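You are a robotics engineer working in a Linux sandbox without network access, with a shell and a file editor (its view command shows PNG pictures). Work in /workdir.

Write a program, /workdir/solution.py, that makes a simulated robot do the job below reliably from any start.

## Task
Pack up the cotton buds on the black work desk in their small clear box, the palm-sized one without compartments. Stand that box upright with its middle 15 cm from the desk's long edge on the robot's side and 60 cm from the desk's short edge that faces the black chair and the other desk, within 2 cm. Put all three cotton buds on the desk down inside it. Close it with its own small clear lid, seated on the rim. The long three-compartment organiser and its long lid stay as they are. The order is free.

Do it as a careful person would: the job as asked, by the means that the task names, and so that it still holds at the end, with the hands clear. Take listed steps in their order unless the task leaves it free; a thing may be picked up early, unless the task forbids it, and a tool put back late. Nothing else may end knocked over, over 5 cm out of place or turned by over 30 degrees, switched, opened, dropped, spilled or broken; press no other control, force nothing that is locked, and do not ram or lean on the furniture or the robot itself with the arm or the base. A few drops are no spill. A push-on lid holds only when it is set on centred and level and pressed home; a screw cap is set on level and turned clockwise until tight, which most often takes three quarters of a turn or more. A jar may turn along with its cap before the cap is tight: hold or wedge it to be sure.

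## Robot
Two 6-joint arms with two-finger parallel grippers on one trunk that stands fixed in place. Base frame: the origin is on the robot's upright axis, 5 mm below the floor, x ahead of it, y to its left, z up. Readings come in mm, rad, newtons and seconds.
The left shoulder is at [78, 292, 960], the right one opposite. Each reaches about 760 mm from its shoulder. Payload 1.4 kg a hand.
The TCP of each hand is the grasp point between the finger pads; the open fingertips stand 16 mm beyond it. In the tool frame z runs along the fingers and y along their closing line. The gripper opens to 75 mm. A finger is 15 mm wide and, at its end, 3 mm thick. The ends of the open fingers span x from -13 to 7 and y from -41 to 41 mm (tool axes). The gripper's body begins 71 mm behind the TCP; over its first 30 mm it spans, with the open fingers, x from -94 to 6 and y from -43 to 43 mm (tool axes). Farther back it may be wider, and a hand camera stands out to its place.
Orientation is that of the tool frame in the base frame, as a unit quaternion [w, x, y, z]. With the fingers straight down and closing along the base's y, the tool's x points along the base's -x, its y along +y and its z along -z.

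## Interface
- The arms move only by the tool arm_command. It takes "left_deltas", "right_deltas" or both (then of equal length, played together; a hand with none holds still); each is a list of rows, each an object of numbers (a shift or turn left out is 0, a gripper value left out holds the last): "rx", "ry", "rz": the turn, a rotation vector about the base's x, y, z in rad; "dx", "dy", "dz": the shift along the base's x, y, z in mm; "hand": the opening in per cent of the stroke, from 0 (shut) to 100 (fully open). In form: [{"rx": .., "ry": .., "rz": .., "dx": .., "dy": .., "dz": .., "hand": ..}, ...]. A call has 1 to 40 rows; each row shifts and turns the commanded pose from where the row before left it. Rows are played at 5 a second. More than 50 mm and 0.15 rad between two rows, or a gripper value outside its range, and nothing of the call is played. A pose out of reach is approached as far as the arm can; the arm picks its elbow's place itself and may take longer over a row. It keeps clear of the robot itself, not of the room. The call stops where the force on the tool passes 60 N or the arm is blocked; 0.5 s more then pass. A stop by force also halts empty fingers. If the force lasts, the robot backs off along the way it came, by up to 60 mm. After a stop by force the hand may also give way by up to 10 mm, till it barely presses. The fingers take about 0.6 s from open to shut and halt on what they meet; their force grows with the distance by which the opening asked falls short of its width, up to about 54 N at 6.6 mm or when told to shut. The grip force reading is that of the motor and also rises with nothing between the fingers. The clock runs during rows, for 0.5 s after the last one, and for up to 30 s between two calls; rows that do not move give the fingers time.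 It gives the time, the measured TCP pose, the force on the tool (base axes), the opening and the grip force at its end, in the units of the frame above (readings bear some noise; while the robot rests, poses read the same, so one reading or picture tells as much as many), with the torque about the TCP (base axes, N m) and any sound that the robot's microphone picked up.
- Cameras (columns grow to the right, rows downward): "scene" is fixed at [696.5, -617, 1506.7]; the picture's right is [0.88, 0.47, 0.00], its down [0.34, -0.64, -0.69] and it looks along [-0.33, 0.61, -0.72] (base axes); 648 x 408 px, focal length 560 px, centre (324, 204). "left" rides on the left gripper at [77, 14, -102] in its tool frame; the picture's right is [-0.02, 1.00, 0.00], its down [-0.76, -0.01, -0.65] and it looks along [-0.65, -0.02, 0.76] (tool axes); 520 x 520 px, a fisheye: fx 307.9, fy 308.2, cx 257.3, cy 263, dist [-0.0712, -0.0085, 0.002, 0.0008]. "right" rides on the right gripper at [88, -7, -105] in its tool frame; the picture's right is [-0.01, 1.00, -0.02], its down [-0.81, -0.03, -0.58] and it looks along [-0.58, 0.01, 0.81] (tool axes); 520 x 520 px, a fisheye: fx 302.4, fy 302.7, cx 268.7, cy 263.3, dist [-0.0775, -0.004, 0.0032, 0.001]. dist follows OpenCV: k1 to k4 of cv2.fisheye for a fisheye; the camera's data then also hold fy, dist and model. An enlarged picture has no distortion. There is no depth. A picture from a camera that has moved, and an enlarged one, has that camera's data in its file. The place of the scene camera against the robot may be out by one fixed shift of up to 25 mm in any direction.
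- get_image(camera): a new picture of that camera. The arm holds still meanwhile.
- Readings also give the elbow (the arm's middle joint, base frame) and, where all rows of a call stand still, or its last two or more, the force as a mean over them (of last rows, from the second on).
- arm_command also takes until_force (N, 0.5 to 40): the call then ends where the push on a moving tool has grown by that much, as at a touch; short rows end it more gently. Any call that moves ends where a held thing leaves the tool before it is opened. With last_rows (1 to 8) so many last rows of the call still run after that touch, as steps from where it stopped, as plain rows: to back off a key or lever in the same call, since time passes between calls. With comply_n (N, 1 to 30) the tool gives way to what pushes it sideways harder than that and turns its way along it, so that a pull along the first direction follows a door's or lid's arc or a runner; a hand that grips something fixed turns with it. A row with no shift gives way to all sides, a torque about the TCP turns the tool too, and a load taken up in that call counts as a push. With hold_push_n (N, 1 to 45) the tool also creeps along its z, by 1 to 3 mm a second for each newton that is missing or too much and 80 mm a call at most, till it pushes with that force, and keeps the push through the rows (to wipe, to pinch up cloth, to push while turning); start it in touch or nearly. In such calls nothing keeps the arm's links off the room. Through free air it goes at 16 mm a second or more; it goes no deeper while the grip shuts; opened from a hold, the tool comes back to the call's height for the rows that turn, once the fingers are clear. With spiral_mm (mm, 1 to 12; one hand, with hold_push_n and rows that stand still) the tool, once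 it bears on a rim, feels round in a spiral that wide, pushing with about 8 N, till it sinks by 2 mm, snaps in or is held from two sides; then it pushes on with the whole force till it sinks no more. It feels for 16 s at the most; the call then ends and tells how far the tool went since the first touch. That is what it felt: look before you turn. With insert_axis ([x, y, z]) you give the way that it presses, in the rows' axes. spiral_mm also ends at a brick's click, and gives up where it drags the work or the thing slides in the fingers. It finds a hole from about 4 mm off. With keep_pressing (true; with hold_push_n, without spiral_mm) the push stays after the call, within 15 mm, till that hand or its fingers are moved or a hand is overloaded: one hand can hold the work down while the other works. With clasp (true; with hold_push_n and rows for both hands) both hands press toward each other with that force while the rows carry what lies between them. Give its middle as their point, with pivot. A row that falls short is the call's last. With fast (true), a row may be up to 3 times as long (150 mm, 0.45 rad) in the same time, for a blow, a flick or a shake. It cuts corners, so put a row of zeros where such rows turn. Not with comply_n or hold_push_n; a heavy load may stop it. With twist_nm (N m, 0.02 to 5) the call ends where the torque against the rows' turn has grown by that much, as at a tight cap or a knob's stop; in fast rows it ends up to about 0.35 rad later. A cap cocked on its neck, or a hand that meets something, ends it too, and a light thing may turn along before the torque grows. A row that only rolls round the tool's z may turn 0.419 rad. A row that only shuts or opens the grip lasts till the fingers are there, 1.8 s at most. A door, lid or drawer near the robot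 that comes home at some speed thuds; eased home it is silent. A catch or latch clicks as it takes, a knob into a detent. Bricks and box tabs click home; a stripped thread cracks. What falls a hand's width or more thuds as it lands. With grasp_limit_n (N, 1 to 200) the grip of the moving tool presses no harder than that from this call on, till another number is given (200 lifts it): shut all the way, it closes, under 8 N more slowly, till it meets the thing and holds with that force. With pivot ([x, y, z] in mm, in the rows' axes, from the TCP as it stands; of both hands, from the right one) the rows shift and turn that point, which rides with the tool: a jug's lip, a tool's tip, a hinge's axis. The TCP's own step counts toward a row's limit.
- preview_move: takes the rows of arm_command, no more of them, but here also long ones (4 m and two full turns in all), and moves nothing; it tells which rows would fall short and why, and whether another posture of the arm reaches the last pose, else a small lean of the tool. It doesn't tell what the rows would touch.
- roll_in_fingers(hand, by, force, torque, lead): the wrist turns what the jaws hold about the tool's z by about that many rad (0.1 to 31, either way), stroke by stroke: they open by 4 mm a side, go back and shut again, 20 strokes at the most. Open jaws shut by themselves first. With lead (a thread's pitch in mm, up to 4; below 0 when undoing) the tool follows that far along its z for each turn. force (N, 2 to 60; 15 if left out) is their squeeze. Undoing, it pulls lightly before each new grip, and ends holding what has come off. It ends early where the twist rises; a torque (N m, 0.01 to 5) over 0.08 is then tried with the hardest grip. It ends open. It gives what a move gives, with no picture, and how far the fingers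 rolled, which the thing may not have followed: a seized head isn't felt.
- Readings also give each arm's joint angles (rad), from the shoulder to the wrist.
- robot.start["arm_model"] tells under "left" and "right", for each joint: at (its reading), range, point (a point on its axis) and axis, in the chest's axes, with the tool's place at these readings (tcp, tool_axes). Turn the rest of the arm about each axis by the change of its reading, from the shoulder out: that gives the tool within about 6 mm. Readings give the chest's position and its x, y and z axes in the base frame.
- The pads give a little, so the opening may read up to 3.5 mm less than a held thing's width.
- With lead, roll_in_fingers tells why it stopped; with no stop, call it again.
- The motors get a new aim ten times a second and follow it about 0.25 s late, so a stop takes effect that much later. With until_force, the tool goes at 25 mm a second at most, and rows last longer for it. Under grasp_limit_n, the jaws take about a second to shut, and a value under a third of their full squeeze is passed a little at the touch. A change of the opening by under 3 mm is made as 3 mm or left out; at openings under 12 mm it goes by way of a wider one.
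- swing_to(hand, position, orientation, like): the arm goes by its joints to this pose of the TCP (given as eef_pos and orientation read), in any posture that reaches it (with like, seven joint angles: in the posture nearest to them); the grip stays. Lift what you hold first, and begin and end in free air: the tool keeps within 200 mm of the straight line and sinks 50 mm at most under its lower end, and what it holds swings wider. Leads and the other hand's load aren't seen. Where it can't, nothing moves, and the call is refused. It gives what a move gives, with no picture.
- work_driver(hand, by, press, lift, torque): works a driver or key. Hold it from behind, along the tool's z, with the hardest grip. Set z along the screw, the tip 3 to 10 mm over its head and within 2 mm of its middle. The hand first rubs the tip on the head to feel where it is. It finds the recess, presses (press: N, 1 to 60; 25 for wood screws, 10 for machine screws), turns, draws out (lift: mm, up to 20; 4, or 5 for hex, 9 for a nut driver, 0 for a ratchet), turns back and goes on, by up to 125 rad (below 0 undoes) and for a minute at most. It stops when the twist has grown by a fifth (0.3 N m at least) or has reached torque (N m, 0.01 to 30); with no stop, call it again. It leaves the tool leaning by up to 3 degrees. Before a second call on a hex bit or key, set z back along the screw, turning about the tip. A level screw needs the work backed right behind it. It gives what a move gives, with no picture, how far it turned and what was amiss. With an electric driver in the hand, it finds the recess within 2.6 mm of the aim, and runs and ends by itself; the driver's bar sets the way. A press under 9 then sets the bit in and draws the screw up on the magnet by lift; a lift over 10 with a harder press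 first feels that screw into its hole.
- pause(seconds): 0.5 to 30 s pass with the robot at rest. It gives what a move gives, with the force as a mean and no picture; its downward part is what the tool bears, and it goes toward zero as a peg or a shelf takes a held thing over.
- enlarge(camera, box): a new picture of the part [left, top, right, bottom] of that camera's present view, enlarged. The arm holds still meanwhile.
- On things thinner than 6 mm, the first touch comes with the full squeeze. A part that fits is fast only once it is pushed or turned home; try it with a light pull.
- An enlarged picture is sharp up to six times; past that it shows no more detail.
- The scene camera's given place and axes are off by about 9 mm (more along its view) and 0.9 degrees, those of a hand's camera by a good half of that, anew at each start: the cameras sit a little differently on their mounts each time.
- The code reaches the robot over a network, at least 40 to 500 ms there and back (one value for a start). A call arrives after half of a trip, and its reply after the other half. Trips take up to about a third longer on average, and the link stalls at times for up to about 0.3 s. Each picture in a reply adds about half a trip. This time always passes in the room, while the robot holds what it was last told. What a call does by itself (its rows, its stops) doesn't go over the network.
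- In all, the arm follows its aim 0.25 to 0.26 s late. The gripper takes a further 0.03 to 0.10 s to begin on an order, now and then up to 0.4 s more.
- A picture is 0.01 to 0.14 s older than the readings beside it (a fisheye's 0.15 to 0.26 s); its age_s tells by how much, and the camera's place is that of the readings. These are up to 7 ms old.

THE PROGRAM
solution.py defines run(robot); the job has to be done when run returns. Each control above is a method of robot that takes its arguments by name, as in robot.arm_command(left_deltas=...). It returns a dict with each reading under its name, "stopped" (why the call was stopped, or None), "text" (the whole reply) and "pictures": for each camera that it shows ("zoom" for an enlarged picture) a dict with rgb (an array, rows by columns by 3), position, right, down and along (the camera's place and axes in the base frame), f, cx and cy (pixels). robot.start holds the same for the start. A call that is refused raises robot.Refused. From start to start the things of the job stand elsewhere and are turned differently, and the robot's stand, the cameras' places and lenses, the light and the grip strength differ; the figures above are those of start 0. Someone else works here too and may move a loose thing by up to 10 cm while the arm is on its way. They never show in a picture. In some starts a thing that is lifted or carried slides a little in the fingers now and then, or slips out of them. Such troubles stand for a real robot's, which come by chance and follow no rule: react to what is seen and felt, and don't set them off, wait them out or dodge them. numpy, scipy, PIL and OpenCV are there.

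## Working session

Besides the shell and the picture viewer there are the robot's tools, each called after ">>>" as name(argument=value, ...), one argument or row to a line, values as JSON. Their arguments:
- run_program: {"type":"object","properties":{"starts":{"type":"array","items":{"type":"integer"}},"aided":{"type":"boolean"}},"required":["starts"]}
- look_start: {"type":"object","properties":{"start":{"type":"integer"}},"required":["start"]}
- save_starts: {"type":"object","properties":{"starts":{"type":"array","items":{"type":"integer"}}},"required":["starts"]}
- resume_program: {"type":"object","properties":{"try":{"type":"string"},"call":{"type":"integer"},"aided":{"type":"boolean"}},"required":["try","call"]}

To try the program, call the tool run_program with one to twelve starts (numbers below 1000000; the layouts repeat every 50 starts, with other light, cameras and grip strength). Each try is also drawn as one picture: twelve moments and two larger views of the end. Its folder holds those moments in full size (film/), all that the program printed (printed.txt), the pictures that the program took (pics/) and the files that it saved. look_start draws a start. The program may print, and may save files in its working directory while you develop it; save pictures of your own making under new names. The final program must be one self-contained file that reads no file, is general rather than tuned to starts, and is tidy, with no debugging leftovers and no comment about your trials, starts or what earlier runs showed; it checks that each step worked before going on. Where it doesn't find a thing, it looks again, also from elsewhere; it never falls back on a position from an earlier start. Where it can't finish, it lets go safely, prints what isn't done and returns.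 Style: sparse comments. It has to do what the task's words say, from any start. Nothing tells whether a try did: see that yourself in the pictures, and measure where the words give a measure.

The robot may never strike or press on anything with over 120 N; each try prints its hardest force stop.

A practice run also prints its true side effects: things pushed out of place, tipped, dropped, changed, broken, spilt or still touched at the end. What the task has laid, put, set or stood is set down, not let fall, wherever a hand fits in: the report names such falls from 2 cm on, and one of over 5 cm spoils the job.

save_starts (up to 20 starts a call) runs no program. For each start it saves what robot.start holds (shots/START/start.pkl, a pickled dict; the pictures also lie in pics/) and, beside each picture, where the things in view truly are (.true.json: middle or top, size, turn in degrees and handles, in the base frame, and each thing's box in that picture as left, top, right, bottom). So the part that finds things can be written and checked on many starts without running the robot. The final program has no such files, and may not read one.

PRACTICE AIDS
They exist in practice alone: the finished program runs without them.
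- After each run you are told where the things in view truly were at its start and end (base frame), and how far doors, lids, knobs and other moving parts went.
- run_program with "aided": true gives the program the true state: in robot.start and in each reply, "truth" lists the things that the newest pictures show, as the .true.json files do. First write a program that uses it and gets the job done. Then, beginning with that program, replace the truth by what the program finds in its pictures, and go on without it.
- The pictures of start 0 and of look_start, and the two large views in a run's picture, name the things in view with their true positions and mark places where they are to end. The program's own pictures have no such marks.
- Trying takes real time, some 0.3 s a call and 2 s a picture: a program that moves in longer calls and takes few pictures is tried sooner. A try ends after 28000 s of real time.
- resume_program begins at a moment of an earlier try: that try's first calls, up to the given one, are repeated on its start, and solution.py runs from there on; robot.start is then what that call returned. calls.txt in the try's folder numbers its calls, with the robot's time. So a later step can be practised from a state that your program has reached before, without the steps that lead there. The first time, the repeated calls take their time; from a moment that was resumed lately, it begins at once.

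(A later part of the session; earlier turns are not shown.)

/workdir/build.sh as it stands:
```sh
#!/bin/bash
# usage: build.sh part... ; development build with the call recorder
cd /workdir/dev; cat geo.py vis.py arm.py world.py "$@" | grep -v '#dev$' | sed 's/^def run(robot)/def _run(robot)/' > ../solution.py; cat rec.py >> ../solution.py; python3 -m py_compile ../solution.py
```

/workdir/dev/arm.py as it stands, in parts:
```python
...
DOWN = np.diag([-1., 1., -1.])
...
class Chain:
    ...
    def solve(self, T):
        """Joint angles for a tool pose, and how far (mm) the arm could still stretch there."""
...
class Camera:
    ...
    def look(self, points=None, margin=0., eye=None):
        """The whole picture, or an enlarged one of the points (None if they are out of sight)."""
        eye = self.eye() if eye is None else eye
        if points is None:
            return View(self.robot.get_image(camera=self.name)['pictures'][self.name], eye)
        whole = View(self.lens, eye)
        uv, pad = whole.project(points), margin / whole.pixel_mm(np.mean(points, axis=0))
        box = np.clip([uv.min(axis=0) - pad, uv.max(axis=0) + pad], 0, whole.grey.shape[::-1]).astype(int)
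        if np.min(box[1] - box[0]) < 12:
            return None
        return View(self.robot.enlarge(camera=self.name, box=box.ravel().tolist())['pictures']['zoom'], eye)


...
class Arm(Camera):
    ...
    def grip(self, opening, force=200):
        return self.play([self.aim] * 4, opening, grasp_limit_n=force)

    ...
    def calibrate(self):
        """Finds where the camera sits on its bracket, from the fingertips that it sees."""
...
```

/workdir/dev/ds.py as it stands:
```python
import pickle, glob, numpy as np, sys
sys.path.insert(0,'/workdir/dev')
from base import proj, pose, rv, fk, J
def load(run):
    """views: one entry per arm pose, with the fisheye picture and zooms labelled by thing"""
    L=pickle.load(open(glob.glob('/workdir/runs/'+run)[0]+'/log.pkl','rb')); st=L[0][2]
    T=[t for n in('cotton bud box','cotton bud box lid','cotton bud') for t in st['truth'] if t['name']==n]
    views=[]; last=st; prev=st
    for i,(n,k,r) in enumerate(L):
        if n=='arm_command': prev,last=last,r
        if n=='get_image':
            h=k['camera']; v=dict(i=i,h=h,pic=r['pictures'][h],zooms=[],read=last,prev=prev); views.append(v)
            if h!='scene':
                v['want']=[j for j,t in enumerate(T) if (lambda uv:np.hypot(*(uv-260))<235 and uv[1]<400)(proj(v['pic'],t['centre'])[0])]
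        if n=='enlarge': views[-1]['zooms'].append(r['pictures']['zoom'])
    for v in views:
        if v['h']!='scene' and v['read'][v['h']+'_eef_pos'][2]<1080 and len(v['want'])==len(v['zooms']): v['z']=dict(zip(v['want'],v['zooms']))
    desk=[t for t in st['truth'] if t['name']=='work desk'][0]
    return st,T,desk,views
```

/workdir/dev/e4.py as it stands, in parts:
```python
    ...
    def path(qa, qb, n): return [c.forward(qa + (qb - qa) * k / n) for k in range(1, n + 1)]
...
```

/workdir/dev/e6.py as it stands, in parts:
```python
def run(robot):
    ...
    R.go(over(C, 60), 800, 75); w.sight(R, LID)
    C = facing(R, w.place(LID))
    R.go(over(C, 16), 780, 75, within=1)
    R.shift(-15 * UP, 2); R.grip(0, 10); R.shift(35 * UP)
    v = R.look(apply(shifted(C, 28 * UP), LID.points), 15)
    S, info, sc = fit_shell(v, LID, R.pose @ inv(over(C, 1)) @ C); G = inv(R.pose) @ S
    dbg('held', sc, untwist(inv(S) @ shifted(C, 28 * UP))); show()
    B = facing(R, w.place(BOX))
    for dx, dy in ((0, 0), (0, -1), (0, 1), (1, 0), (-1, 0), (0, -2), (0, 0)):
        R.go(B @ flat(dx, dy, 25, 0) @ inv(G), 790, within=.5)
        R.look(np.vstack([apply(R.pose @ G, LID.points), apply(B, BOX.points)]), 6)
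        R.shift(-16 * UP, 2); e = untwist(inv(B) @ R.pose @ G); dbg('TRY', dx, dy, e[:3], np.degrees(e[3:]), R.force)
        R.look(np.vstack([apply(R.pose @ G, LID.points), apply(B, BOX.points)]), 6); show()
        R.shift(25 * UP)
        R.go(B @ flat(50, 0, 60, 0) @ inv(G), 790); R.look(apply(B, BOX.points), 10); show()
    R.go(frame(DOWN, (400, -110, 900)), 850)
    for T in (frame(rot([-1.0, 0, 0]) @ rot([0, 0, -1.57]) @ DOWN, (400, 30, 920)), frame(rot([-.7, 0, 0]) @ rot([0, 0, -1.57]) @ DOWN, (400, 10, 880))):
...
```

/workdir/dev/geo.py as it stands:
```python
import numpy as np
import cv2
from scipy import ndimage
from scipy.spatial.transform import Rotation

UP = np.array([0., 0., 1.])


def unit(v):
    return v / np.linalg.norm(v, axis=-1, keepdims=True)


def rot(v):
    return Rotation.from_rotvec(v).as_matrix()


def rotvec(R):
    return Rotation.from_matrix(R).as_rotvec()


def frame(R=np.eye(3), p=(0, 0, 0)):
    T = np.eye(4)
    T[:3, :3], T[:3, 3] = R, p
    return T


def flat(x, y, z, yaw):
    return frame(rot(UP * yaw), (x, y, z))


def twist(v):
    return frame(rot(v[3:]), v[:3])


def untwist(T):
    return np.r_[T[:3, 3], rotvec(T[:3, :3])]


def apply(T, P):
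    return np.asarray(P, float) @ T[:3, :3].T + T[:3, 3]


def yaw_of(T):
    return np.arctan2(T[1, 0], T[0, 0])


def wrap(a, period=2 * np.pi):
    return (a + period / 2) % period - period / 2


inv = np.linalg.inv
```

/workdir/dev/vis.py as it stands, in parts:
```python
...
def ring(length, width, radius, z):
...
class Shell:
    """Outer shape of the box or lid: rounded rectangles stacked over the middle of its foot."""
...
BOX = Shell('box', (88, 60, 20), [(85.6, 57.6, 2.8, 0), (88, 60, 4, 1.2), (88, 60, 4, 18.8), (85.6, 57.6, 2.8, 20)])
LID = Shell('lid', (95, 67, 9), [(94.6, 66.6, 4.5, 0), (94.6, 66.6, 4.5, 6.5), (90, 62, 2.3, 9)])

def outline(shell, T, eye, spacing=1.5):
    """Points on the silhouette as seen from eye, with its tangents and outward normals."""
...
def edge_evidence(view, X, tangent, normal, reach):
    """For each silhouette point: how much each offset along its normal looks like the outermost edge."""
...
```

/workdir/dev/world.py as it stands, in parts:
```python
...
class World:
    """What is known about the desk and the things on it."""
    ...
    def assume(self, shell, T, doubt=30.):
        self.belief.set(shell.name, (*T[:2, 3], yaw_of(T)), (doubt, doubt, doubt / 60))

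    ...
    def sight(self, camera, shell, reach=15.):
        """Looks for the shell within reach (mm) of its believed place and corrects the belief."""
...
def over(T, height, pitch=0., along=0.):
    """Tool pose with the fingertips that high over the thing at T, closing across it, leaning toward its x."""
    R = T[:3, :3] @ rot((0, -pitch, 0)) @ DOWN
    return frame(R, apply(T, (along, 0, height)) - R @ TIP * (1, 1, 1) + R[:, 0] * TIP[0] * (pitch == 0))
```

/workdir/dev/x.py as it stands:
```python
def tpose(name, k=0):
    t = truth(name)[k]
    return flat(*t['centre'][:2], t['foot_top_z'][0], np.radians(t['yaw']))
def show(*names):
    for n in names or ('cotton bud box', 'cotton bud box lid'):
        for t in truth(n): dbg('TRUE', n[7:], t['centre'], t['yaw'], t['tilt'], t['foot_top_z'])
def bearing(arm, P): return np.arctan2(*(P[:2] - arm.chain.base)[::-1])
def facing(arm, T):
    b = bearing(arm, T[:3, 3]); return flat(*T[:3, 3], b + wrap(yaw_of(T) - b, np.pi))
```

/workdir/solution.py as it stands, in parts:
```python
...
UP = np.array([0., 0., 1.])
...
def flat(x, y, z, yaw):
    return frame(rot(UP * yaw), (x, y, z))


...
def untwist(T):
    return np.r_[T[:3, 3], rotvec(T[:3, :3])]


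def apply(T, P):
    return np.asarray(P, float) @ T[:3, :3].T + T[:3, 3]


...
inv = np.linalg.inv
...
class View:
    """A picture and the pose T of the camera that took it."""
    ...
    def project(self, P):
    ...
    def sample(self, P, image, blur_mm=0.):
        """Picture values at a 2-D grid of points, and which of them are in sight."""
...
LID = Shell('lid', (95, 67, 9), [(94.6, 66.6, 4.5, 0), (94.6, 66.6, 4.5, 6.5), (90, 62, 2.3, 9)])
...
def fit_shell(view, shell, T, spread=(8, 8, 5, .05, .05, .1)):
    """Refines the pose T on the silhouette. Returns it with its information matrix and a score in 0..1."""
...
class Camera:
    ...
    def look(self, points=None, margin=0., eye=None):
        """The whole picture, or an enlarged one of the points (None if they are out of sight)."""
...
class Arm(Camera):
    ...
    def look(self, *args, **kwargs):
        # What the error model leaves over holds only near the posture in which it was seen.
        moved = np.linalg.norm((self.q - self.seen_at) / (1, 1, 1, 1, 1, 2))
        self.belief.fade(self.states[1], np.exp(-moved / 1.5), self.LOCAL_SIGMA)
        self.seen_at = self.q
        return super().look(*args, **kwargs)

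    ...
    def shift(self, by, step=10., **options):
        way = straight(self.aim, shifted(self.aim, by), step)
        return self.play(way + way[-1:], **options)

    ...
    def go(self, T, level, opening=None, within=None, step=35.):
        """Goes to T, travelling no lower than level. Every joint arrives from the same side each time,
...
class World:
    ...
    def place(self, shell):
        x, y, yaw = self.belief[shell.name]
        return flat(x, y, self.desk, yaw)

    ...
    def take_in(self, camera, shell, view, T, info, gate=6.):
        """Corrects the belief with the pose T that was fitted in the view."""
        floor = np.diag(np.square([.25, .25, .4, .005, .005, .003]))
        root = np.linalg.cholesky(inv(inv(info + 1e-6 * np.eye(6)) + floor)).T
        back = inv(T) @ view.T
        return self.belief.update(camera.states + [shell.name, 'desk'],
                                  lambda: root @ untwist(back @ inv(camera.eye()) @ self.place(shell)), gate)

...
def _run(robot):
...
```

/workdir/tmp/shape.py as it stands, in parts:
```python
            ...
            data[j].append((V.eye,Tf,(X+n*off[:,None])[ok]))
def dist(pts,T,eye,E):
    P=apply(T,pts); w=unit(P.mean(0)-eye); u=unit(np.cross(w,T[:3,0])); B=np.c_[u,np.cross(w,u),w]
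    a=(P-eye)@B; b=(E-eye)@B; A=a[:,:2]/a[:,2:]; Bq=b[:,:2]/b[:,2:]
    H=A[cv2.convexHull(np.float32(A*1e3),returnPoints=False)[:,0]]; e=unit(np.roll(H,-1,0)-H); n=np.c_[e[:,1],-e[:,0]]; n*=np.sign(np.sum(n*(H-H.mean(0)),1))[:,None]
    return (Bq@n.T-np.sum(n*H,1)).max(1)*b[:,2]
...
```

```bash
cd /workdir && cat > dev/rec.py <<'E'


import pickle as _pickle, os as _os
LOG = []
_OUT = []
VIEWS = []
def dbg(*a):
    np.set_printoptions(precision=2, suppress=True, linewidth=200)
    _OUT.append('[%d] ' % (len(LOG) - 1) + ' '.join(str(round(float(v), 2)) if isinstance(v, (float, np.floating)) else str(v) for v in a))
class EndOfLog(BaseException): pass
class Rec:
    def __init__(s, robot, old=()):
        s.r = robot; s.old = old; s.start = old[0][2] if old else robot.start
        s.Refused = robot.Refused if robot else RuntimeError; LOG.append(('start', {}, s.start))
    def __getattr__(s, n):
        def f(**k):
            if len(LOG) < len(s.old):
                m, _, out = s.old[len(LOG)]
                if m != n: dbg('REPLAY DIFFERS', n, m); raise EndOfLog
            elif s.r is None: raise EndOfLog
            else: out = getattr(s.r, n)(**k)
            LOG.append((n, k, out))
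            if out.get('stopped'): dbg('STOP', out['stopped'])
            if 'out of reach' in out['text']: dbg('REACH', [l for l in out['text'].split('\n') if 'out of reach' in l][0][:160])
            return out
        return f
def truth(name):
    for n, k, r in LOG[::-1]:
        t = [t for t in r.get('truth', []) if t['name'] == name]
        if t: return t
    return []
def offline(name):
    del LOG[:], _OUT[:], VIEWS[:]
    try: _run(Rec(None, _pickle.load(open('/workdir/runs/%s/log.pkl' % name, 'rb'))))
    except EndOfLog: pass
    return _OUT
def run(robot):
    old = ()
    if robot.start['t'] > 0.5:
        name, call = open('/workdir/resume.txt').read().split()
        old = _pickle.load(open('/workdir/runs/%s/log.pkl' % name, 'rb'))[:int(call) + 1]
    try: _run(Rec(robot, old))
    finally:
        _pickle.dump(LOG, open('log.pkl', 'wb')); open('dbg.txt', 'w').write('\n'.join(_OUT) + '\n')
E
python3 - <<'E'
s=open('/workdir/dev/arm.py').read()
s=s.replace("""        return View(self.robot.enlarge(camera=self.name, box=box.ravel().tolist())['pictures']['zoom'], eye)
""","""        view = View(self.robot.enlarge(camera=self.name, box=box.ravel().tolist())['pictures']['zoom'], eye)
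        VIEWS.append((len(LOG) - 1, view))  #dbg
        return view
""")
open('/workdir/dev/arm.py','w').write(s)
E
./build.sh x.py e6.py && cat > tmp/s2.py <<'E'
import sys; sys.path.insert(0,'/workdir'); sys.path.insert(0,'/workdir/tmp')
from solution import *
import solution as S, pickle
offline('009_start1')
V=dict(VIEWS); out=[]
C=flat(489.1,-257.5,755.8,np.radians(27.7))
for i in (26,28,30,32,34,36,38,40,42,44):
    T,info,sc=fit_shell(V[i],LID,C); out.append((V[i].pic,V[i].T,T))
    print(i,round(sc,2),untwist(inv(C)@T)*[1,1,1,57.3,57.3,57.3])
pickle.dump(out,open('/workdir/tmp/lidviews.pkl','wb'))
ims=[]
for i in (26,28,36,38,40,42):
    v=V[i]; T,info,sc=fit_shell(v,LID,C); X,n,off,sup,seen=fit_shell.dbg
    im=np.uint8(np.clip((v.rgb[:,:,::-1]/255)**.7*300,0,255)).copy()
    for p,s in list(zip(v.project(X),sup))[::2]: cv2.circle(im,tuple(np.int32(p*16)),14,(0,int(255*min(1,s*1.5)),int(255*(1-min(1,s*1.5)))),-1,cv2.LINE_AA,4)
    ims.append(cv2.copyMakeBorder(im,0,520-im.shape[0],0,520-im.shape[1],0))
cv2.imwrite('/workdir/tmp/a.png',np.vstack([np.hstack(ims[:3]),np.hstack(ims[3:])]))
E
python3 tmp/s2.py
```

```text
26 0.76 [ 0.05 -0.1  -0.42 -0.22 -0.19  0.6 ]
28 0.79 [ 0.24  0.54 -0.03  0.56 -0.36  0.28]
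30 0.72 [-0.33 -1.   -0.55 -1.22 -0.67  0.52]
32 0.79 [-0.37  0.35 -0.1  -0.15  0.2  -0.05]
34 0.73 [-0.33  0.54  0.47 -0.09  0.45  0.02]
36 0.75 [ 1.72 -0.66 -0.01 -0.34  0.96 -0.68]
38 0.79 [-0.43  1.95  0.73  0.42  0.07 -0.44]
40 0.63 [-0.79 -2.    0.11  1.1  -0.39 -0.81]
42 0.53 [ 1.3  -1.81  0.38  1.09  0.42 -1.23]
44 0.75 [-0.09  0.38  0.35 -0.23 -0.07 -0.27]
```

View /workdir/tmp/a.png

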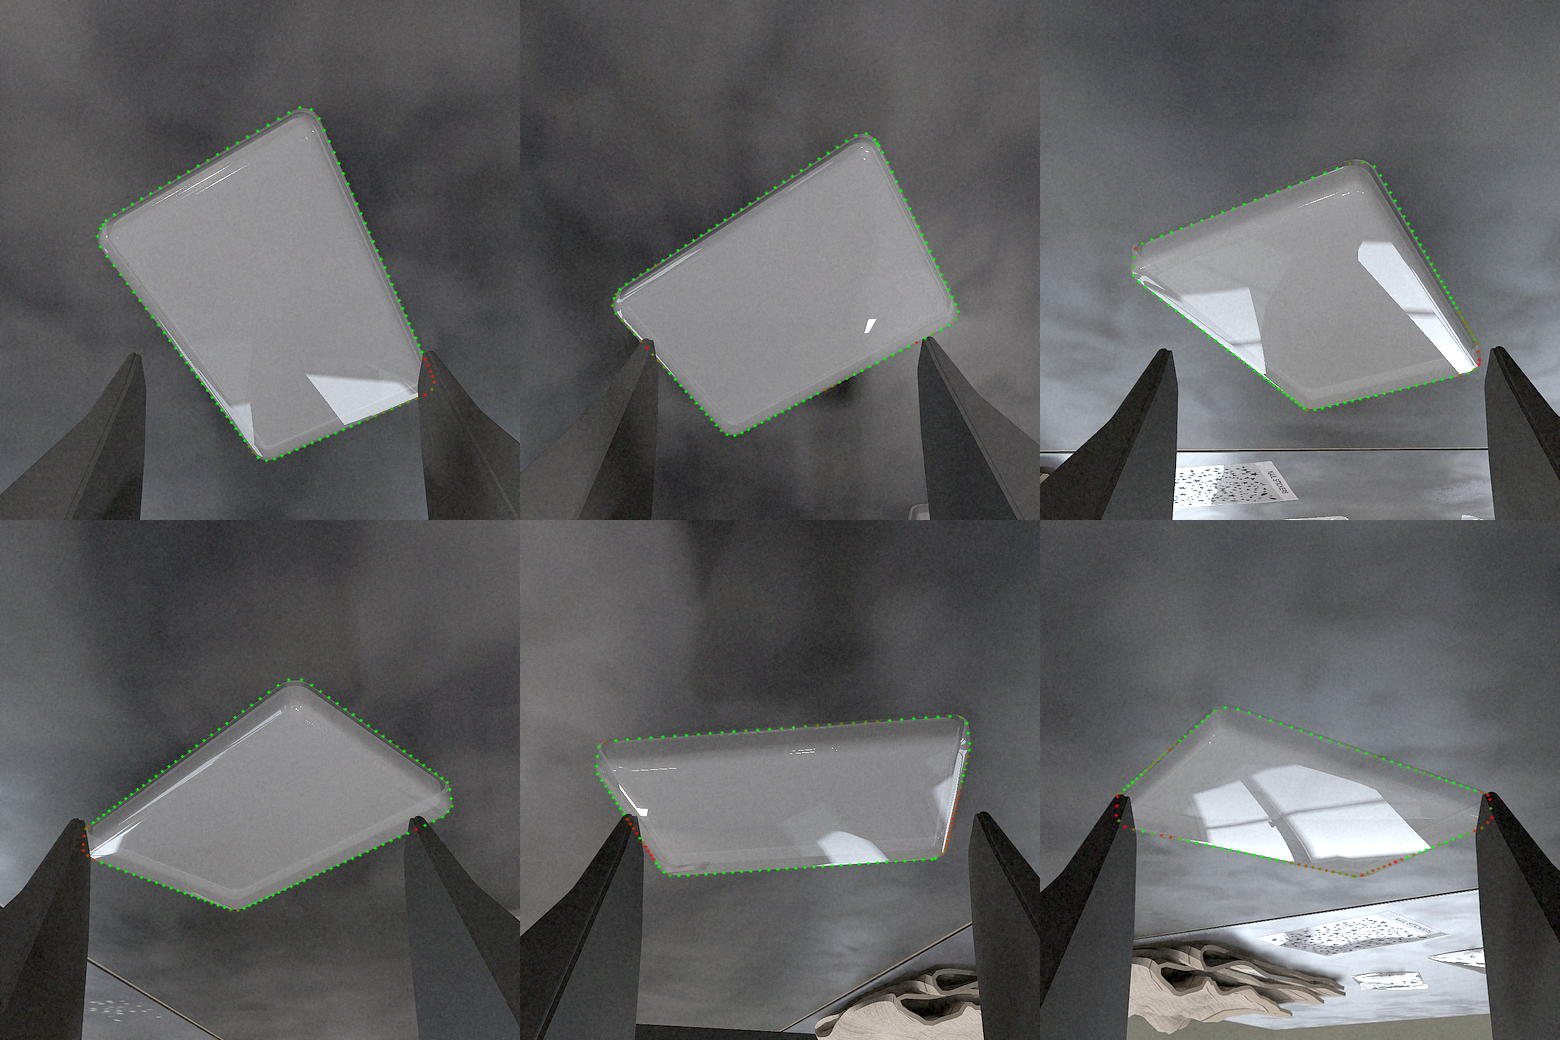

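```bash
cd /workdir && cat > tmp/s3.py <<'E'
import sys; sys.path.insert(0,'/workdir/dev')
from vis import *
import pickle
np.set_printoptions(precision=2,suppress=True,linewidth=220)
src=open('/workdir/tmp/shape.py').read(); exec(src[src.index('def dist'):src.index('def box')])
D=[]
for pic,Tc,T in pickle.load(open('/workdir/tmp/lidviews.pkl','rb')):
    V=View(pic,Tc); X,t,n=outline(LID,T,V.eye,.5); ss,ev,seen=edge_evidence(V,X,t,n,1.2)
    off=(ev**6@ss)/(np.sum(ev**6,1)+1e-12); ok=(ev.max(1)>.5)&seen
    D.append((V.eye,T,(X+n*off[:,None])[ok]))
def lid(p):
    L,W,r,fb,ft,H,hb,ht,d=p
    out=[(L-2*fb,W-2*fb,r-fb,0),(L,W,r,hb),(L-d,W-d,r-d/2,H-ht)]
    for a in (np.pi/4,np.pi/2): i=d/2+ft*(1-np.cos(a)); out.append((L-2*i,W-2*i,max(r-i,.1),H-ht+ht*np.sin(a)))
    return out
for sg in ([.001,1,2,1,2,.001,1,2,.001],[.001,1,2,1,2,1,1,2,1]):
    p0=np.array([95,67,6,.8,3,9,.8,3,0.]); p=p0.copy(); Ts=[d[1] for d in D]; n=len(p); sg=np.array(sg)
    mk=lambda p:np.vstack([ring(*r) for r in lid(p)])
    for it in range(14):
        Hs=np.diag(1/sg**2); g=-(p-p0)/sg**2; keep=[]; allr=[]
        for k,(eye,_,E) in enumerate(D):
            r=dist(mk(p),Ts[k],eye,E); allr+=list(r); w=1/(1+(r/.1)**2)/.4**2
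            Jp=np.array([(dist(mk(p+d),Ts[k],eye,E)-r)/.01 for d in np.eye(n)*.01]).T
            sc=np.array([.01]*3+[1e-4]*3); Jt=np.array([(dist(mk(p),Ts[k]@twist(d),eye,E)-r)/e for d,e in zip(np.diag(sc),sc)]).T
            A=np.linalg.inv(Jt.T@(Jt*w[:,None])+np.diag([1e-3]*3+[10]*3)); Bm=Jt.T@(Jp*w[:,None]); gt=-Jt.T@(w*r)
            Hs+=Jp.T@(Jp*w[:,None])-Bm.T@A@Bm; g+=-Jp.T@(w*r)-Bm.T@A@gt; keep.append((A,Bm,gt))
        dp=np.linalg.solve(Hs,g); p=p+dp; p[[3,6]]=np.maximum(p[[3,6]],.02)
        Ts=[T@twist(A@(gt-Bm@dp)) for T,(A,Bm,gt) in zip(Ts,keep)]
        if it in(0,13): print(p,'sd',np.sqrt(np.diag(inv(Hs))),'med',np.median(np.abs(allr)).round(3),np.percentile(np.abs(allr),90).round(3))
    print(np.array(lid(p)))
    C=flat(489.1,-257.5,755.8,np.radians(27.7))
    print(np.array([untwist(inv(C)@T)*[1,1,1,57.3,57.3,57.3] for T in Ts]).T)
E
python3 tmp/s3.py
```

```text
[95.   67.07  5.46  0.69  2.52  9.    0.71  2.61  0.  ] sd [0.   0.12 0.15 0.49 0.48 0.   0.32 0.44 0.  ] med 0.189 0.488
[95.   67.14  5.16  1.05  2.65  9.    0.69  2.72  0.  ] sd [0.   0.07 0.1  0.44 0.4  0.   0.22 0.36 0.  ] med 0.032 0.197
[[92.9  65.04  4.11  0.  ]
 [95.   67.14  5.16  0.69]
 [95.   67.14  5.16  6.28]
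 [93.45 65.59  4.38  8.2 ]
 [89.7  61.84  2.51  9.  ]]
[[ 0.29  0.4  -0.42 -0.1  -0.11  2.77 -0.39 -0.76  0.5   0.2 ]
 [-0.38  0.76 -1.07  0.53  0.26 -0.92  1.91 -2.56 -0.2   0.41]
 [-1.59 -0.99 -1.22 -1.29 -0.68 -1.1   0.37 -0.47  0.88 -0.92]
 [-0.21 -0.16 -0.35 -0.22  0.5   0.05  0.34  0.58  1.03 -0.19]
 [-0.07 -0.49 -0.49  0.38  0.29  0.36 -0.07 -0.59  0.57 -0.06]
 [ 0.55  0.22  0.42 -0.04  0.1  -0.2  -0.56 -0.51 -1.15 -0.27]]
[95.   67.1   5.54  0.86  2.58  9.1   0.93  2.56  0.17] sd [0.   0.13 0.17 0.69 0.5  0.56 0.55 0.47 0.17] med 0.189 0.488
[95.   67.18  5.26  1.    2.65  8.74  0.68  2.39  0.3 ] sd [0.   0.07 0.11 0.77 0.49 0.52 0.47 0.37 0.11] med 0.031 0.196
[[92.99 65.17  4.25  0.  ]
 [95.   67.18  5.26  0.68]
 [94.7  66.88  5.11  6.35]
 [93.15 65.32  4.33  8.04]
 [89.4  61.57  2.46  8.74]]
[[ 0.24  0.29 -0.37 -0.28 -0.15  2.41 -0.69 -0.75  0.19  0.05]
 [-0.39  0.61 -0.95  0.45  0.41 -0.79  1.62 -2.11  0.26  0.4 ]
 [-1.2  -0.36 -0.71 -0.7  -0.15 -0.68  0.8  -0.06  1.3  -0.25]
 [-0.07 -0.27 -0.37 -0.19  0.46  0.06  0.37  0.52  0.96 -0.2 ]
 [-0.16 -0.52 -0.46  0.42  0.3   0.35 -0.07 -0.58  0.58  0.05]
 [ 0.57  0.21  0.41 -0.04  0.09 -0.19 -0.55 -0.51 -1.23 -0.27]]
```

```bash
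cd /workdir && python3 - <<'E'
s=open('/workdir/dev/vis.py').read()
a=s.index("LID = Shell("); b=s.index("\n",a)
s=s[:a]+"""LID = Shell('lid', (95, 67, 9), [(92.7, 64.9, 4.2, 0), (94.7, 66.9, 5.2, 0.7), (94.7, 66.9, 5.2, 6.3),
                                 (93.1, 65.3, 4.4, 8.2), (89.4, 61.6, 2.5, 9)])"""+s[b:]
open('/workdir/dev/vis.py','w').write(s)
s=open('/workdir/dev/e6.py').read()
s=s[:s.index("    for dx, dy in ((0, 0)")]+'''    DIR = np.array(eval(open('/workdir/args.txt').read()))
    pts = lambda: np.vstack([apply(R.pose @ G, LID.points), apply(B, BOX.points)])
    for h in (45, 38):
        R.go(B @ flat(0, 0, h, 0) @ inv(G), 790, within=2)
        v = R.look(pts(), 6)
        Tb, ib, sb = fit_shell(v, BOX, B); Tl, il, sl = fit_shell(v, LID, R.pose @ G)
        dbg('box', sb, untwist(inv(B) @ Tb) * (1, 1, 1, 57, 57, 57), 'lid', sl, untwist(inv(R.pose @ G) @ Tl) * (1, 1, 1, 57, 57, 57))
    w.take_in(R, BOX, v, Tb, ib); B = facing(R, w.place(BOX)); G = inv(R.pose) @ R.eye() @ inv(v.T) @ Tl
    for k in (2.5, 2, 1.5, 1, .5, 0):
        R.go(B @ flat(*(DIR * k), 25, 0) @ inv(G), 790, within=.5)
        R.shift(-16 * UP, 2); e = untwist(inv(B) @ R.pose @ G); dbg('TRY', k, e[:3], np.degrees(e[3:]), R.force)
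        R.look(pts(), 6); show()
        if truth('cotton bud box lid')[0]['centre'][2] < 781.5: break
        R.shift(25 * UP)
'''
open('/workdir/dev/e8.py','w').write(s)
E
./build.sh x.py e8.py && echo "(0,1)" > args.txt && echo "009_start1 51" > resume.txt && python3 -c "
import solution as S
o=S.offline('009_start1'); print('\n'.join(o[-12:]))" | cut -c1-150
```

```text
[44] sight lid 0.76 misfit 0.63 [ 489.14 -257.68   27.78] 756.01
[45] go [-0.72 -0.73 -0.11] [ 0.34 -0.45  0.06]
[46] go [ 1.78 -0.13  3.49] [-0.16 -0.33  0.28]
[47] go [-0.12  0.27 -0.31] [ 0.01 -0.05 -0.19]
[51] held 0.69 [ 6.96 -1.6   7.68 -0.01 -0.03 -0.  ]
[51] TRUE bud box [401.0, -124.0, 768.0] -3.0 0 [758.0, 778.0]
[51] TRUE bud box lid [484.0, -260.0, 782.0] 28.0 2 [776.0, 788.0]
[52] go [-0.51  0.24 17.73] [-0.    0.27  0.14]
[53] go [-0.41 -0.66 19.13] [-0.47  0.06 -0.1 ]
[54] go [ 0.29 -0.66 20.63] [ 0.1  -0.08  0.14]
[55] go [ 0.49  0.04 19.93] [-0.03 -0.42  0.13]
[55] REPLAY DIFFERS arm_command enlarge
```

>>> resume_program(
  try="009_start1",
  call=51,
  aided=true,
)

```text
start 1: the program ran to its end; ended at 219 s after 45 calls; force stops 0; side effects: bud box lid is still touched; picture: runs/011_start1/film.png
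truly, at the start (base frame, mm): cotton bud box middle [401.0, -124.0, 768.0], turned -3.0 degrees; work desk top [652.0, 47.0, 758.0], turned -91.0 degrees; cotton bud middle [428.0, 196.0, 760.0], turned -139.0 degrees; cotton bud middle [357.0, -3.0, 760.0], turned 64.0 degrees; cotton bud middle [586.0, 70.0, 760.0], turned 91.0 degrees; cotton bud box lid middle [582.0, -150.0, 763.0], turned 29.0 degrees; nail sticker sheet middle [658.0, -317.0, 759.0], its own corners [[635.0, -363.0, 758.0], [696.0, -352.0, 758.0], [681.0, -271.0, 758.0], [620.0, -283.0, 758.0]], 100% lying open; practice tile middle [559.0, 397.0, 763.0], turned -18.0 degrees
truly, at the end (base frame, mm): cotton bud box middle [394.0, -131.0, 768.0], turned -3.0 degrees; work desk top [652.0, 47.0, 758.0], turned -91.0 degrees; cotton bud middle [428.0, 196.0, 760.0], turned -139.0 degrees; cotton bud middle [357.0, -3.0, 760.0], turned 64.0 degrees; cotton bud middle [586.0, 70.0, 760.0], turned 91.0 degrees; cotton bud box lid middle [394.0, -133.0, 780.0], turned -3.0 degrees; nail sticker sheet middle [658.0, -317.0, 759.0], its own corners [[635.0, -363.0, 758.0], [696.0, -352.0, 758.0], [681.0, -271.0, 758.0], [620.0, -283.0, 758.0]], 100% lying open; silver stud pouch middle [737.0, -105.0, 761.0]; pink bead pouch middle [731.0, -30.0, 761.0]; empty film wrapper middle [757.0, -164.0, 761.0], its own corners [[719.0, -150.0, 763.0], [719.0, -172.0, 758.0], [794.0, -178.0, 763.0], [796.0, -156.0, 759.0]], 87% lying open; black bead pouch middle [747.0, -255.0, 765.0]; practice tile middle [559.0, 397.0, 763.0], turned -18.0 degrees; sixty second key middle [616.0, 502.0, 848.0], slid to -0.0 (shut 0.0, open 2.0); pearl bead pouch middle [789.0, -228.0, 761.0]; thirty second key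 middle [617.0, 586.0, 848.0], slid to -0.0 (shut 0.0, open 2.0); gold stud pouch middle [778.0, -344.0, 762.0]
truly, parts that move: sixty second key slides from 0 (shut) to 2 (open) mm: -0 at the start, -0 to -0 on the way, -0 at the end; thirty second key slides from 0 (shut) to 2 (open) mm: -0 at the start, -0 to -0 on the way, -0 at the end
```

```bash
cd /workdir && cat > tmp/last.sh <<'E'
#!/bin/bash
d=$(ls -d /workdir/runs/${2:-*}* | tail -1); echo $d; awk -v n=${1:-0} '{i=substr($1,2)+0; if(i>=n) print}' $d/dbg.txt | grep -v -e "] go " -e "] tip " | cut -c1-190
E
chmod +x tmp/last.sh; tmp/last.sh 52
```

```text
/workdir/runs/011_start1
[53] box 0.59 [ 0.63  0.07 -0.67  0.02 -0.9  -0.09] lid 0.56 [ 0.29  0.   -2.41  0.11 -1.85  0.02]
[55] box 0.59 [ 0.61  0.05 -1.46  0.2  -1.05  0.04] lid 0.55 [ 1.25 -0.01 -2.61 -0.06 -0.89 -0.  ]
[57] TRY 2.5 [ 1.48  3.63 19.97] [-0.04 -0.06 -0.05] [1.1 1.4 6.7]
[58] TRUE bud box [401.0, -124.0, 768.0] -3.0 0 [758.0, 778.0]
[58] TRUE bud box lid [402.0, -120.0, 783.0] -3.0 0 [778.0, 787.0]
[63] TRY 2 [ 0.52  1.71 19.77] [-0.03  0.05  0.18] [-0.8  0.   7.6]
[64] TRUE bud box [396.0, -124.0, 768.0] -2.0 0 [758.0, 778.0]
[64] TRUE bud box lid [401.0, -122.0, 783.0] -2.0 0 [778.0, 787.0]
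[72] TRY 1.5 [-0.06  0.99 20.05] [ 0.2   0.06 -0.16] [1.6 0.5 7.2]
[73] TRUE bud box [395.0, -124.0, 768.0] -2.0 0 [758.0, 778.0]
[73] TRUE bud box lid [401.0, -123.0, 783.0] -3.0 0 [778.0, 787.0]
[80] TRY 1 [ 0.53  1.27 19.85] [ 0.08  0.06 -0.16] [-1.8 -0.7  7.2]
[81] TRUE bud box [395.0, -124.0, 768.0] -2.0 0 [758.0, 778.0]
[81] TRUE bud box lid [401.0, -123.0, 783.0] -3.0 0 [778.0, 787.0]
[88] TRY 0.5 [-0.01  0.66 19.99] [-0.15  0.28 -0.16] [0.6 0.3 6.4]
[89] TRUE bud box [395.0, -125.0, 768.0] -3.0 0 [758.0, 778.0]
[89] TRUE bud box lid [401.0, -123.0, 783.0] -3.0 0 [778.0, 787.0]
[94] STOP stopped in row 5 (right hand): the held thing left the tool; the commanded pose is now the measured one
[95] TRY 0 [-2.7   0.19 22.51] [0.2  0.63 0.3 ] [1.3 1.2 3.7]
[96] TRUE bud box [394.0, -131.0, 768.0] -3.0 0 [758.0, 778.0]
[96] TRUE bud box lid [394.0, -133.0, 780.0] -3.0 5 [773.0, 787.0]
```

```bash
cd /workdir && cat > tmp/dr.py <<'E'
import numpy as np, cv2
def overlay(v,dbgs,gain=.7,size=None,txt=''):
    im=np.uint8(np.clip((v.rgb[:,:,::-1]/255)**gain*300,0,255)).copy(); k=1 if size is None else size/max(im.shape)
    im=cv2.resize(im,None,fx=k,fy=k,interpolation=cv2.INTER_CUBIC)
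    for X,n,off,sup,seen in dbgs:
        for p,s in list(zip((v.project(X)+.5)*k-.5,sup))[::2]: cv2.circle(im,tuple(np.int32(p*16)),14,(0,int(255*min(1,s*1.5)),int(255*(1-min(1,s*1.5)))),-1,cv2.LINE_AA,4)
    cv2.putText(im,txt,(3,14),0,.5,(0,255,255),1); return im
def save(ims,cols,path='/workdir/tmp/a.png'):
    H=max(i.shape[0] for i in ims); W=max(i.shape[1] for i in ims)
    ims=[cv2.copyMakeBorder(i,0,H-i.shape[0],0,W-i.shape[1],0) for i in ims]
    while len(ims)%cols: ims.append(np.zeros_like(ims[0]))
    cv2.imwrite(path,np.vstack([np.hstack(ims[i:i+cols]) for i in range(0,len(ims),cols)]))
E
cat > tmp/s4.py <<'E'
import sys; sys.path.insert(0,'/workdir'); sys.path.insert(0,'/workdir/tmp')
import solution as S, numpy as np, dr
calls=[]; f=S.fit_shell
def g(v,sh,T,**k):
    r=f(v,sh,T,**k); calls.append((len(S.LOG)-1,v,sh.name,g.dbg,r)); return r
S.fit_shell=g
S.offline('011_start1')
ims=[]
for i in (51,53,55):
    c=[c for c in calls if c[0]==i]; ims.append(dr.overlay(c[0][1],[x[3] for x in c],size=640,txt=str(i)))
dr.save(ims,3)
for i in range(48,97):
    n,k,r=S.LOG[i]
    if n=='arm_command' and i%4==0 or i in(93,94): print(i,r['right_grip_width'],r['right_gripper_force'],end='; ')
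E
python3 tmp/s4.py
```

```text
48 75.0 0.0; 52 66.5 10.4; 56 66.5 10.4; 60 66.3 10.5; 68 66.3 10.9; 72 66.3 10.6; 76 66.3 10.3; 80 66.3 10.6; 84 66.3 10.2; 88 66.3 9.9; 92 66.3 10.8; 93 66.3 10.5; 94 37.6 0.0; 
```

View /workdir/tmp/a.png

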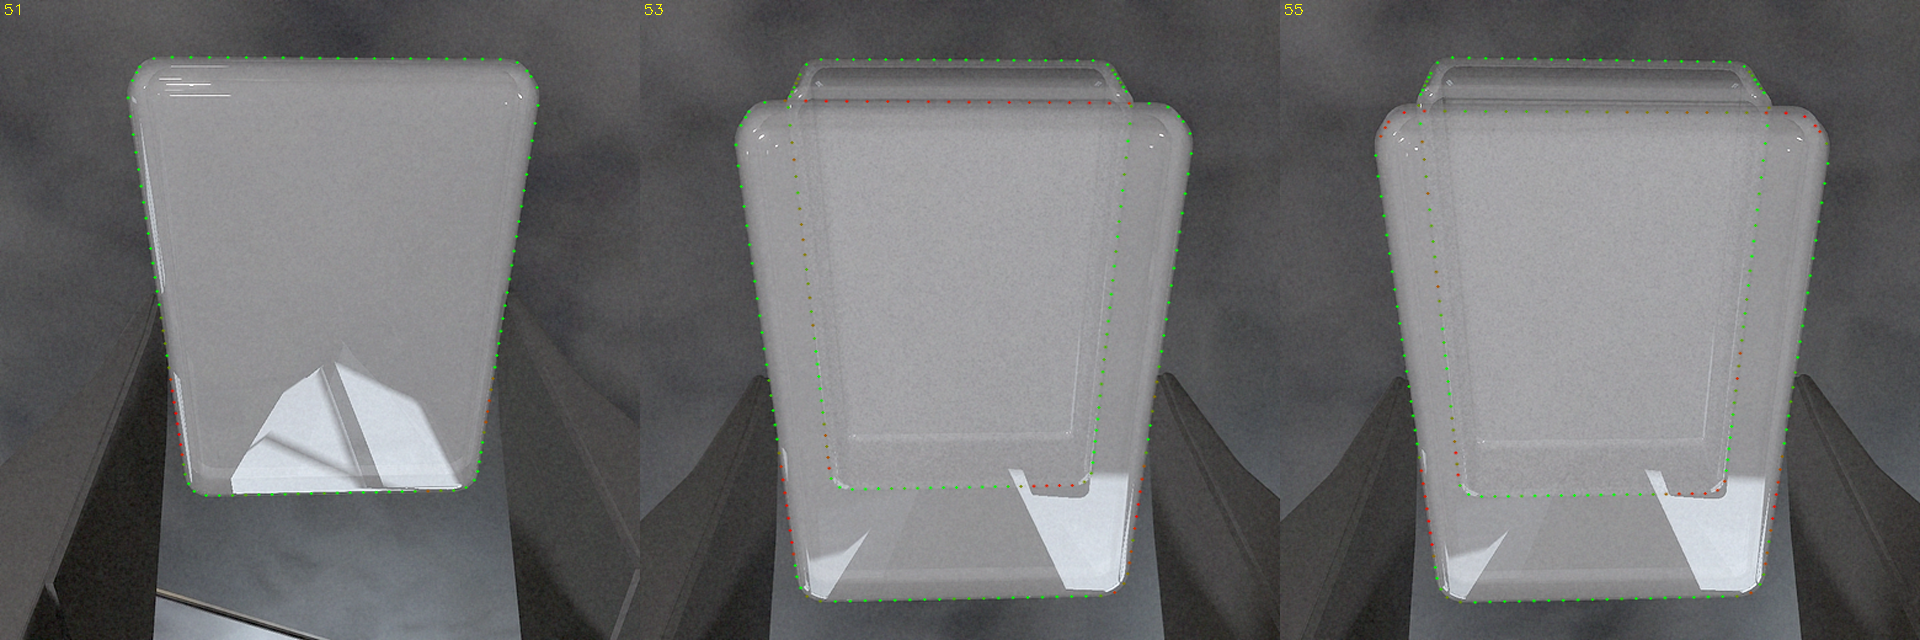

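```bash
cd /workdir && cat > tmp/s5.py <<'E'
import sys; sys.path.insert(0,'/workdir'); sys.path.insert(0,'/workdir/tmp')
import solution as S, numpy as np, dr, cv2
from solution import *
calls=[]; f=S.fit_shell
def g(v,sh,T,**k):
    r=f(v,sh,T,**k); calls.append((len(S.LOG)-1,v,sh.name,g.dbg,r)); return r
S.fit_shell=g
S.offline('011_start1')
c=[c for c in calls if c[0]==51][0]; K=inv(c[1].T)@c[4][0]
V=dict(VIEWS); ims=[]
x,y=np.meshgrid(np.arange(-56,60,.25),np.arange(-42,42,.25),indexing='ij')
for i in (51,53,58,64,89):
    v=View(V[i].pic,np.eye(4)); rgb,_=v.sample(apply(K,np.dstack([x,y,x*0+6])),v.rgb)
    im=np.uint8(np.clip((rgb[:,:,::-1]/255)**.7*300,0,255)).copy()
    for a in (34,418): im[a,::6]=(0,0,255)
    for a in (34,302): im[::6,a]=(0,0,255)
    ims.append(im)
    T,info,sc=f(v,LID,K); print(i,round(sc,2),untwist(inv(K)@T)*[1,1,1,57,57,57],np.sqrt(np.diag(inv(info)))*[1,1,1,57,57,57])
dr.save(ims,5)
E
python3 tmp/s5.py
```

```text
51 0.69 [ 0.    0.   -0.01 -0.01  0.    0.  ] [0.19 0.1  0.33 0.67 0.36 0.21]
53 0.56 [ 0.29  0.   -2.41  0.11 -1.85  0.02] [0.24 0.11 0.34 0.72 0.45 0.24]
58 0.56 [-1.76  0.14 -1.51  0.53 -2.39  0.33] [0.2  0.13 0.39 0.83 0.42 0.28]
64 0.51 [ 0.05 -0.01 -2.21  0.25 -0.72  0.03] [0.28 0.11 0.35 0.73 0.49 0.25]
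89 0.54 [ 1.05  0.02 -2.33  0.15  0.13  0.  ] [0.26 0.11 0.36 0.72 0.39 0.25]
```

View /workdir/tmp/a.png

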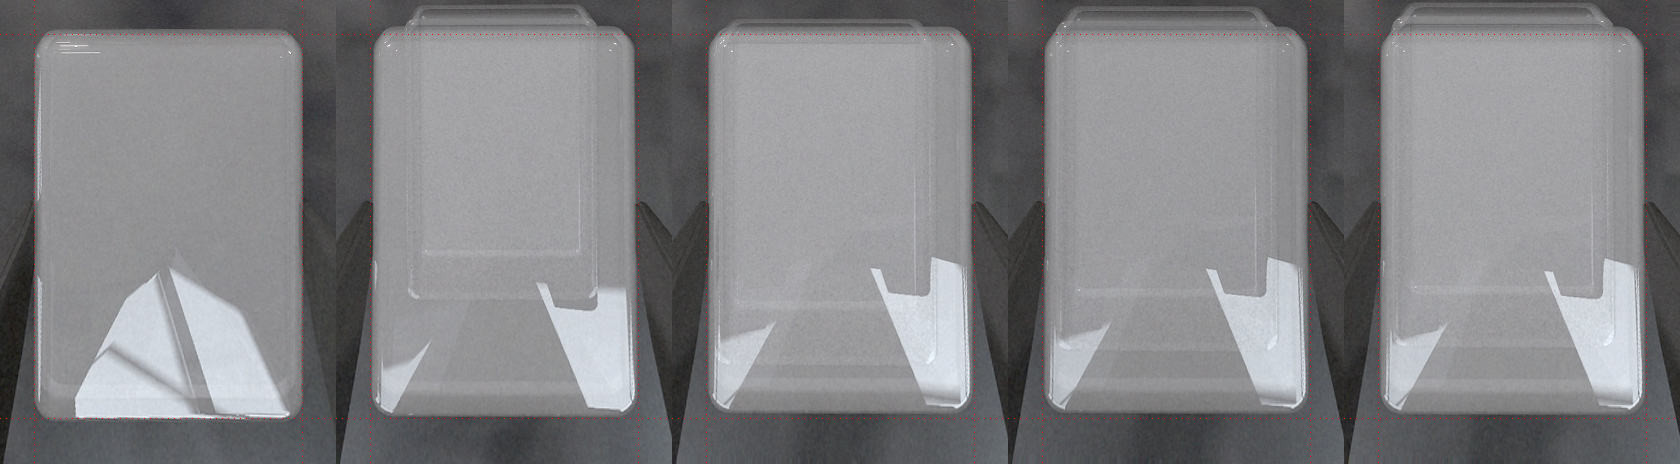

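```bash
cd /workdir && cat > dev/e9.py <<'E'
def run(robot):
    w = World(robot); L, R = w.arms
    R.go(frame(rot([0, -1.1, 0]) @ DOWN, (480, -330, 1100)), 950); dbg(R.calibrate())
    L.go(frame(DOWN, (250, 450, 1000)), 950)
    w.assume(BOX, tpose('cotton bud box')); w.assume(LID, tpose('cotton bud box lid'))
    B = facing(R, w.place(BOX))
    for yaw, h in ((0, 160), (1.2, 110), (-.6, 110), (0, 70)):
        R.go(over(B @ flat(0, 0, 0, yaw), h), 850, 75)
        w.sight(R, BOX, 30 if h > 150 else 15)
        if h > 150: w.sight(R, LID, 30)
    Ld = w.place(LID); b = bearing(R, Ld[:3, 3]); C = flat(*Ld[:3, 3], b)
    R.go(over(C, 9 + 10, .55), 820, 20, within=2)
    R.shift(-16 * UP, 2)
    to = np.array([C[0, 3], B[1, 3] - 130, 0])
    R.shift(to - C[:3, 3] * (1, 1, 0), 8); R.shift(np.array([470 - C[0, 3], 0, 0]), 8); R.shift(40 * UP); R.look()
    w.assume(LID, tpose('cotton bud box lid'))
    R.go(over(facing(R, w.place(LID)), 100), 850, 75); w.sight(R, LID, 30)
    R.go(over(facing(R, w.place(LID)), 40), 800, 75); w.sight(R, LID)
    C = facing(R, w.place(LID))
    R.go(over(C, 14), 780, 75, within=1.5)
    R.shift(-16 * UP, 2); R.grip(0, 12); G = inv(R.pose) @ C; R.look(apply(C, LID.points), 8); R.shift(45 * UP)
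    S, info, sc = fit_shell(R.look(apply(R.pose @ G, LID.points), 8), LID, R.pose @ G)
    dbg('held', sc, untwist(inv(R.pose @ G) @ S) * (1, 1, 1, 57, 57, 57)); show(); G = inv(R.pose) @ S
    B = facing(R, w.place(BOX))
    pts = lambda: np.vstack([apply(R.pose @ G, LID.points), apply(B, BOX.points)])
    for x, y, h in ((25, -85, 35), (25, 85, 35), (-13, 0, 42), (-8, 0, 35), (10, 0, 42), (0, 0, 42)):
        R.go(B @ flat(x, y, h, 0) @ inv(G), w.desk + 55)
        v = R.look(pts(), 6)
        Tb, ib, sb = fit_shell(v, BOX, B); Tl, il, sl = fit_shell(v, LID, R.pose @ G)
        dbg('box', sb, untwist(inv(B) @ Tb) * (1, 1, 1, 57, 57, 57), 'lid', sl, untwist(inv(R.pose @ G) @ Tl) * (1, 1, 1, 57, 57, 57))
    show()
E
./build.sh x.py e9.py && echo ok
```

```text
ok
```

>>> run_program(
  starts=[0,13,16],
  aided=true,
)

```text
start 0: the program ran to its end; ended at 92 s after 44 calls; force stops 0; side effects: bud box lid is still touched; picture: runs/012_start0/film.png
truly, at the start (base frame, mm): cotton bud box middle [475.0, -127.0, 765.0], turned 4.0 degrees; work desk top [731.0, 139.0, 755.0], turned -87.0 degrees; cotton bud middle [407.0, 264.0, 757.0], turned -177.0 degrees; cotton bud middle [415.0, -27.0, 757.0], turned -77.0 degrees; cotton bud middle [514.0, 349.0, 757.0], turned 104.0 degrees; cotton bud box lid middle [588.0, -124.0, 760.0], turned -56.0 degrees
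truly, at the end (base frame, mm): cotton bud box middle [403.0, -204.0, 765.0], turned -4.0 degrees; work desk top [731.0, 139.0, 755.0], turned -87.0 degrees; cotton bud middle [415.0, -27.0, 757.0], turned -77.0 degrees; cotton bud middle [514.0, 349.0, 757.0], turned 104.0 degrees; cotton bud box lid middle [472.0, -127.0, 796.0], turned 4.0 degrees; nail sticker sheet middle [758.0, -224.0, 756.0], its own corners [[738.0, -272.0, 755.0], [798.0, -257.0, 755.0], [778.0, -177.0, 755.0], [718.0, -192.0, 755.0]], 100% lying open; silver stud pouch middle [824.0, -8.0, 758.0]; black bead pouch middle [844.0, -157.0, 762.0]; empty film wrapper middle [848.0, -65.0, 758.0], its own corners [[809.0, -54.0, 760.0], [811.0, -76.0, 755.0], [885.0, -78.0, 760.0], [886.0, -55.0, 756.0]], 87% lying open; pink bead pouch middle [815.0, 67.0, 758.0]; pearl bead pouch middle [884.0, -128.0, 758.0]; beige cloth middle [807.0, -366.0, 761.0], its own corners [[889.0, -280.0, 763.0], [883.0, -295.0, 766.0], [883.0, -320.0, 770.0], [885.0, -280.0, 760.0]], 26% lying open; practice tile middle [598.0, 455.0, 760.0], turned 40.0 degrees

start 13: the program ran to its end; ended at 101 s after 44 calls; force stops 0; side effects: bud box lid is still touched; picture: runs/012_start13/film.png
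truly, at the start (base frame, mm): cotton bud box middle [376.0, -102.0, 759.0], turned 0.0 degrees; work desk top [660.0, 67.0, 749.0], turned -91.0 degrees; cotton bud middle [460.0, 134.0, 751.0], turned -8.0 degrees; cotton bud middle [363.0, 76.0, 751.0], turned -82.0 degrees; cotton bud middle [529.0, 320.0, 751.0], turned -154.0 degrees; cotton bud box lid middle [521.0, -116.0, 753.0], turned -32.0 degrees; practice tile middle [566.0, 402.0, 754.0], turned -25.0 degrees
truly, at the end (base frame, mm): cotton bud box middle [376.0, -102.0, 759.0], turned 0.0 degrees; work desk top [660.0, 67.0, 749.0], turned -91.0 degrees; cotton bud middle [460.0, 134.0, 751.0], turned -8.0 degrees; cotton bud middle [363.0, 76.0, 751.0], turned -82.0 degrees; cotton bud middle [529.0, 320.0, 751.0], turned -154.0 degrees; cotton bud box lid middle [376.0, -102.0, 794.0], turned 0.0 degrees; nail sticker sheet middle [663.0, -298.0, 749.0], its own corners [[640.0, -344.0, 749.0], [701.0, -333.0, 749.0], [687.0, -252.0, 749.0], [626.0, -263.0, 749.0]], 100% lying open; pink bead pouch middle [738.0, -11.0, 752.0]; practice tile middle [566.0, 402.0, 754.0], turned -25.0 degrees; black bead pouch middle [753.0, -236.0, 756.0]; sixty second key middle [626.0, 522.0, 839.0], slid to -0.0 (shut 0.0, open 2.0); thirty second key middle [627.0, 606.0, 839.0], slid to -0.0 (shut 0.0, open 2.0)
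truly, parts that move: sixty second key slides from 0 (shut) to 2 (open) mm: -0 at the start, -0 to -0 on the way, -0 at the end; thirty second key slides from 0 (shut) to 2 (open) mm: -0 at the start, -0 to -0 on the way, -0 at the end

start 16: the program ran to its end; ended at 99 s after 44 calls; force stops 0; side effects: bud box lid is still touched; picture: runs/012_start16/film.png
truly, at the start (base frame, mm): cotton bud box middle [462.0, -169.0, 769.0], turned -1.0 degrees; work desk top [697.0, 145.0, 759.0], turned -86.0 degrees; cotton bud middle [402.0, 329.0, 761.0], turned 38.0 degrees; cotton bud middle [376.0, 91.0, 761.0], turned -75.0 degrees; cotton bud middle [608.0, 137.0, 761.0], turned 154.0 degrees; cotton bud box lid middle [524.0, -73.0, 764.0], turned 94.0 degrees
truly, at the end (base frame, mm): cotton bud box middle [436.0, -195.0, 769.0], turned -33.0 degrees; work desk top [697.0, 145.0, 759.0], turned -86.0 degrees; cotton bud middle [402.0, 329.0, 761.0], turned 38.0 degrees; cotton bud middle [376.0, 91.0, 761.0], turned -75.0 degrees; cotton bud middle [608.0, 137.0, 761.0], turned 154.0 degrees; cotton bud box lid middle [461.0, -168.0, 799.0], turned -1.0 degrees; silver stud pouch middle [794.0, 0.0, 762.0]; beige cloth middle [785.0, -358.0, 765.0], its own corners [[865.0, -271.0, 767.0], [859.0, -285.0, 770.0], [860.0, -310.0, 774.0], [862.0, -270.0, 764.0]], 26% lying open; pearl bead pouch middle [857.0, -119.0, 762.0]; pink bead pouch middle [783.0, 75.0, 763.0]; sixty second key middle [624.0, 595.0, 849.0], slid to -0.0 (shut 0.0, open 2.0); practice tile middle [612.0, 443.0, 764.0], turned -18.0 degrees
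truly, parts that move: sixty second key slides from 0 (shut) to 2 (open) mm: -0 at the start, -0 to -0 on the way, -0 at the end
```

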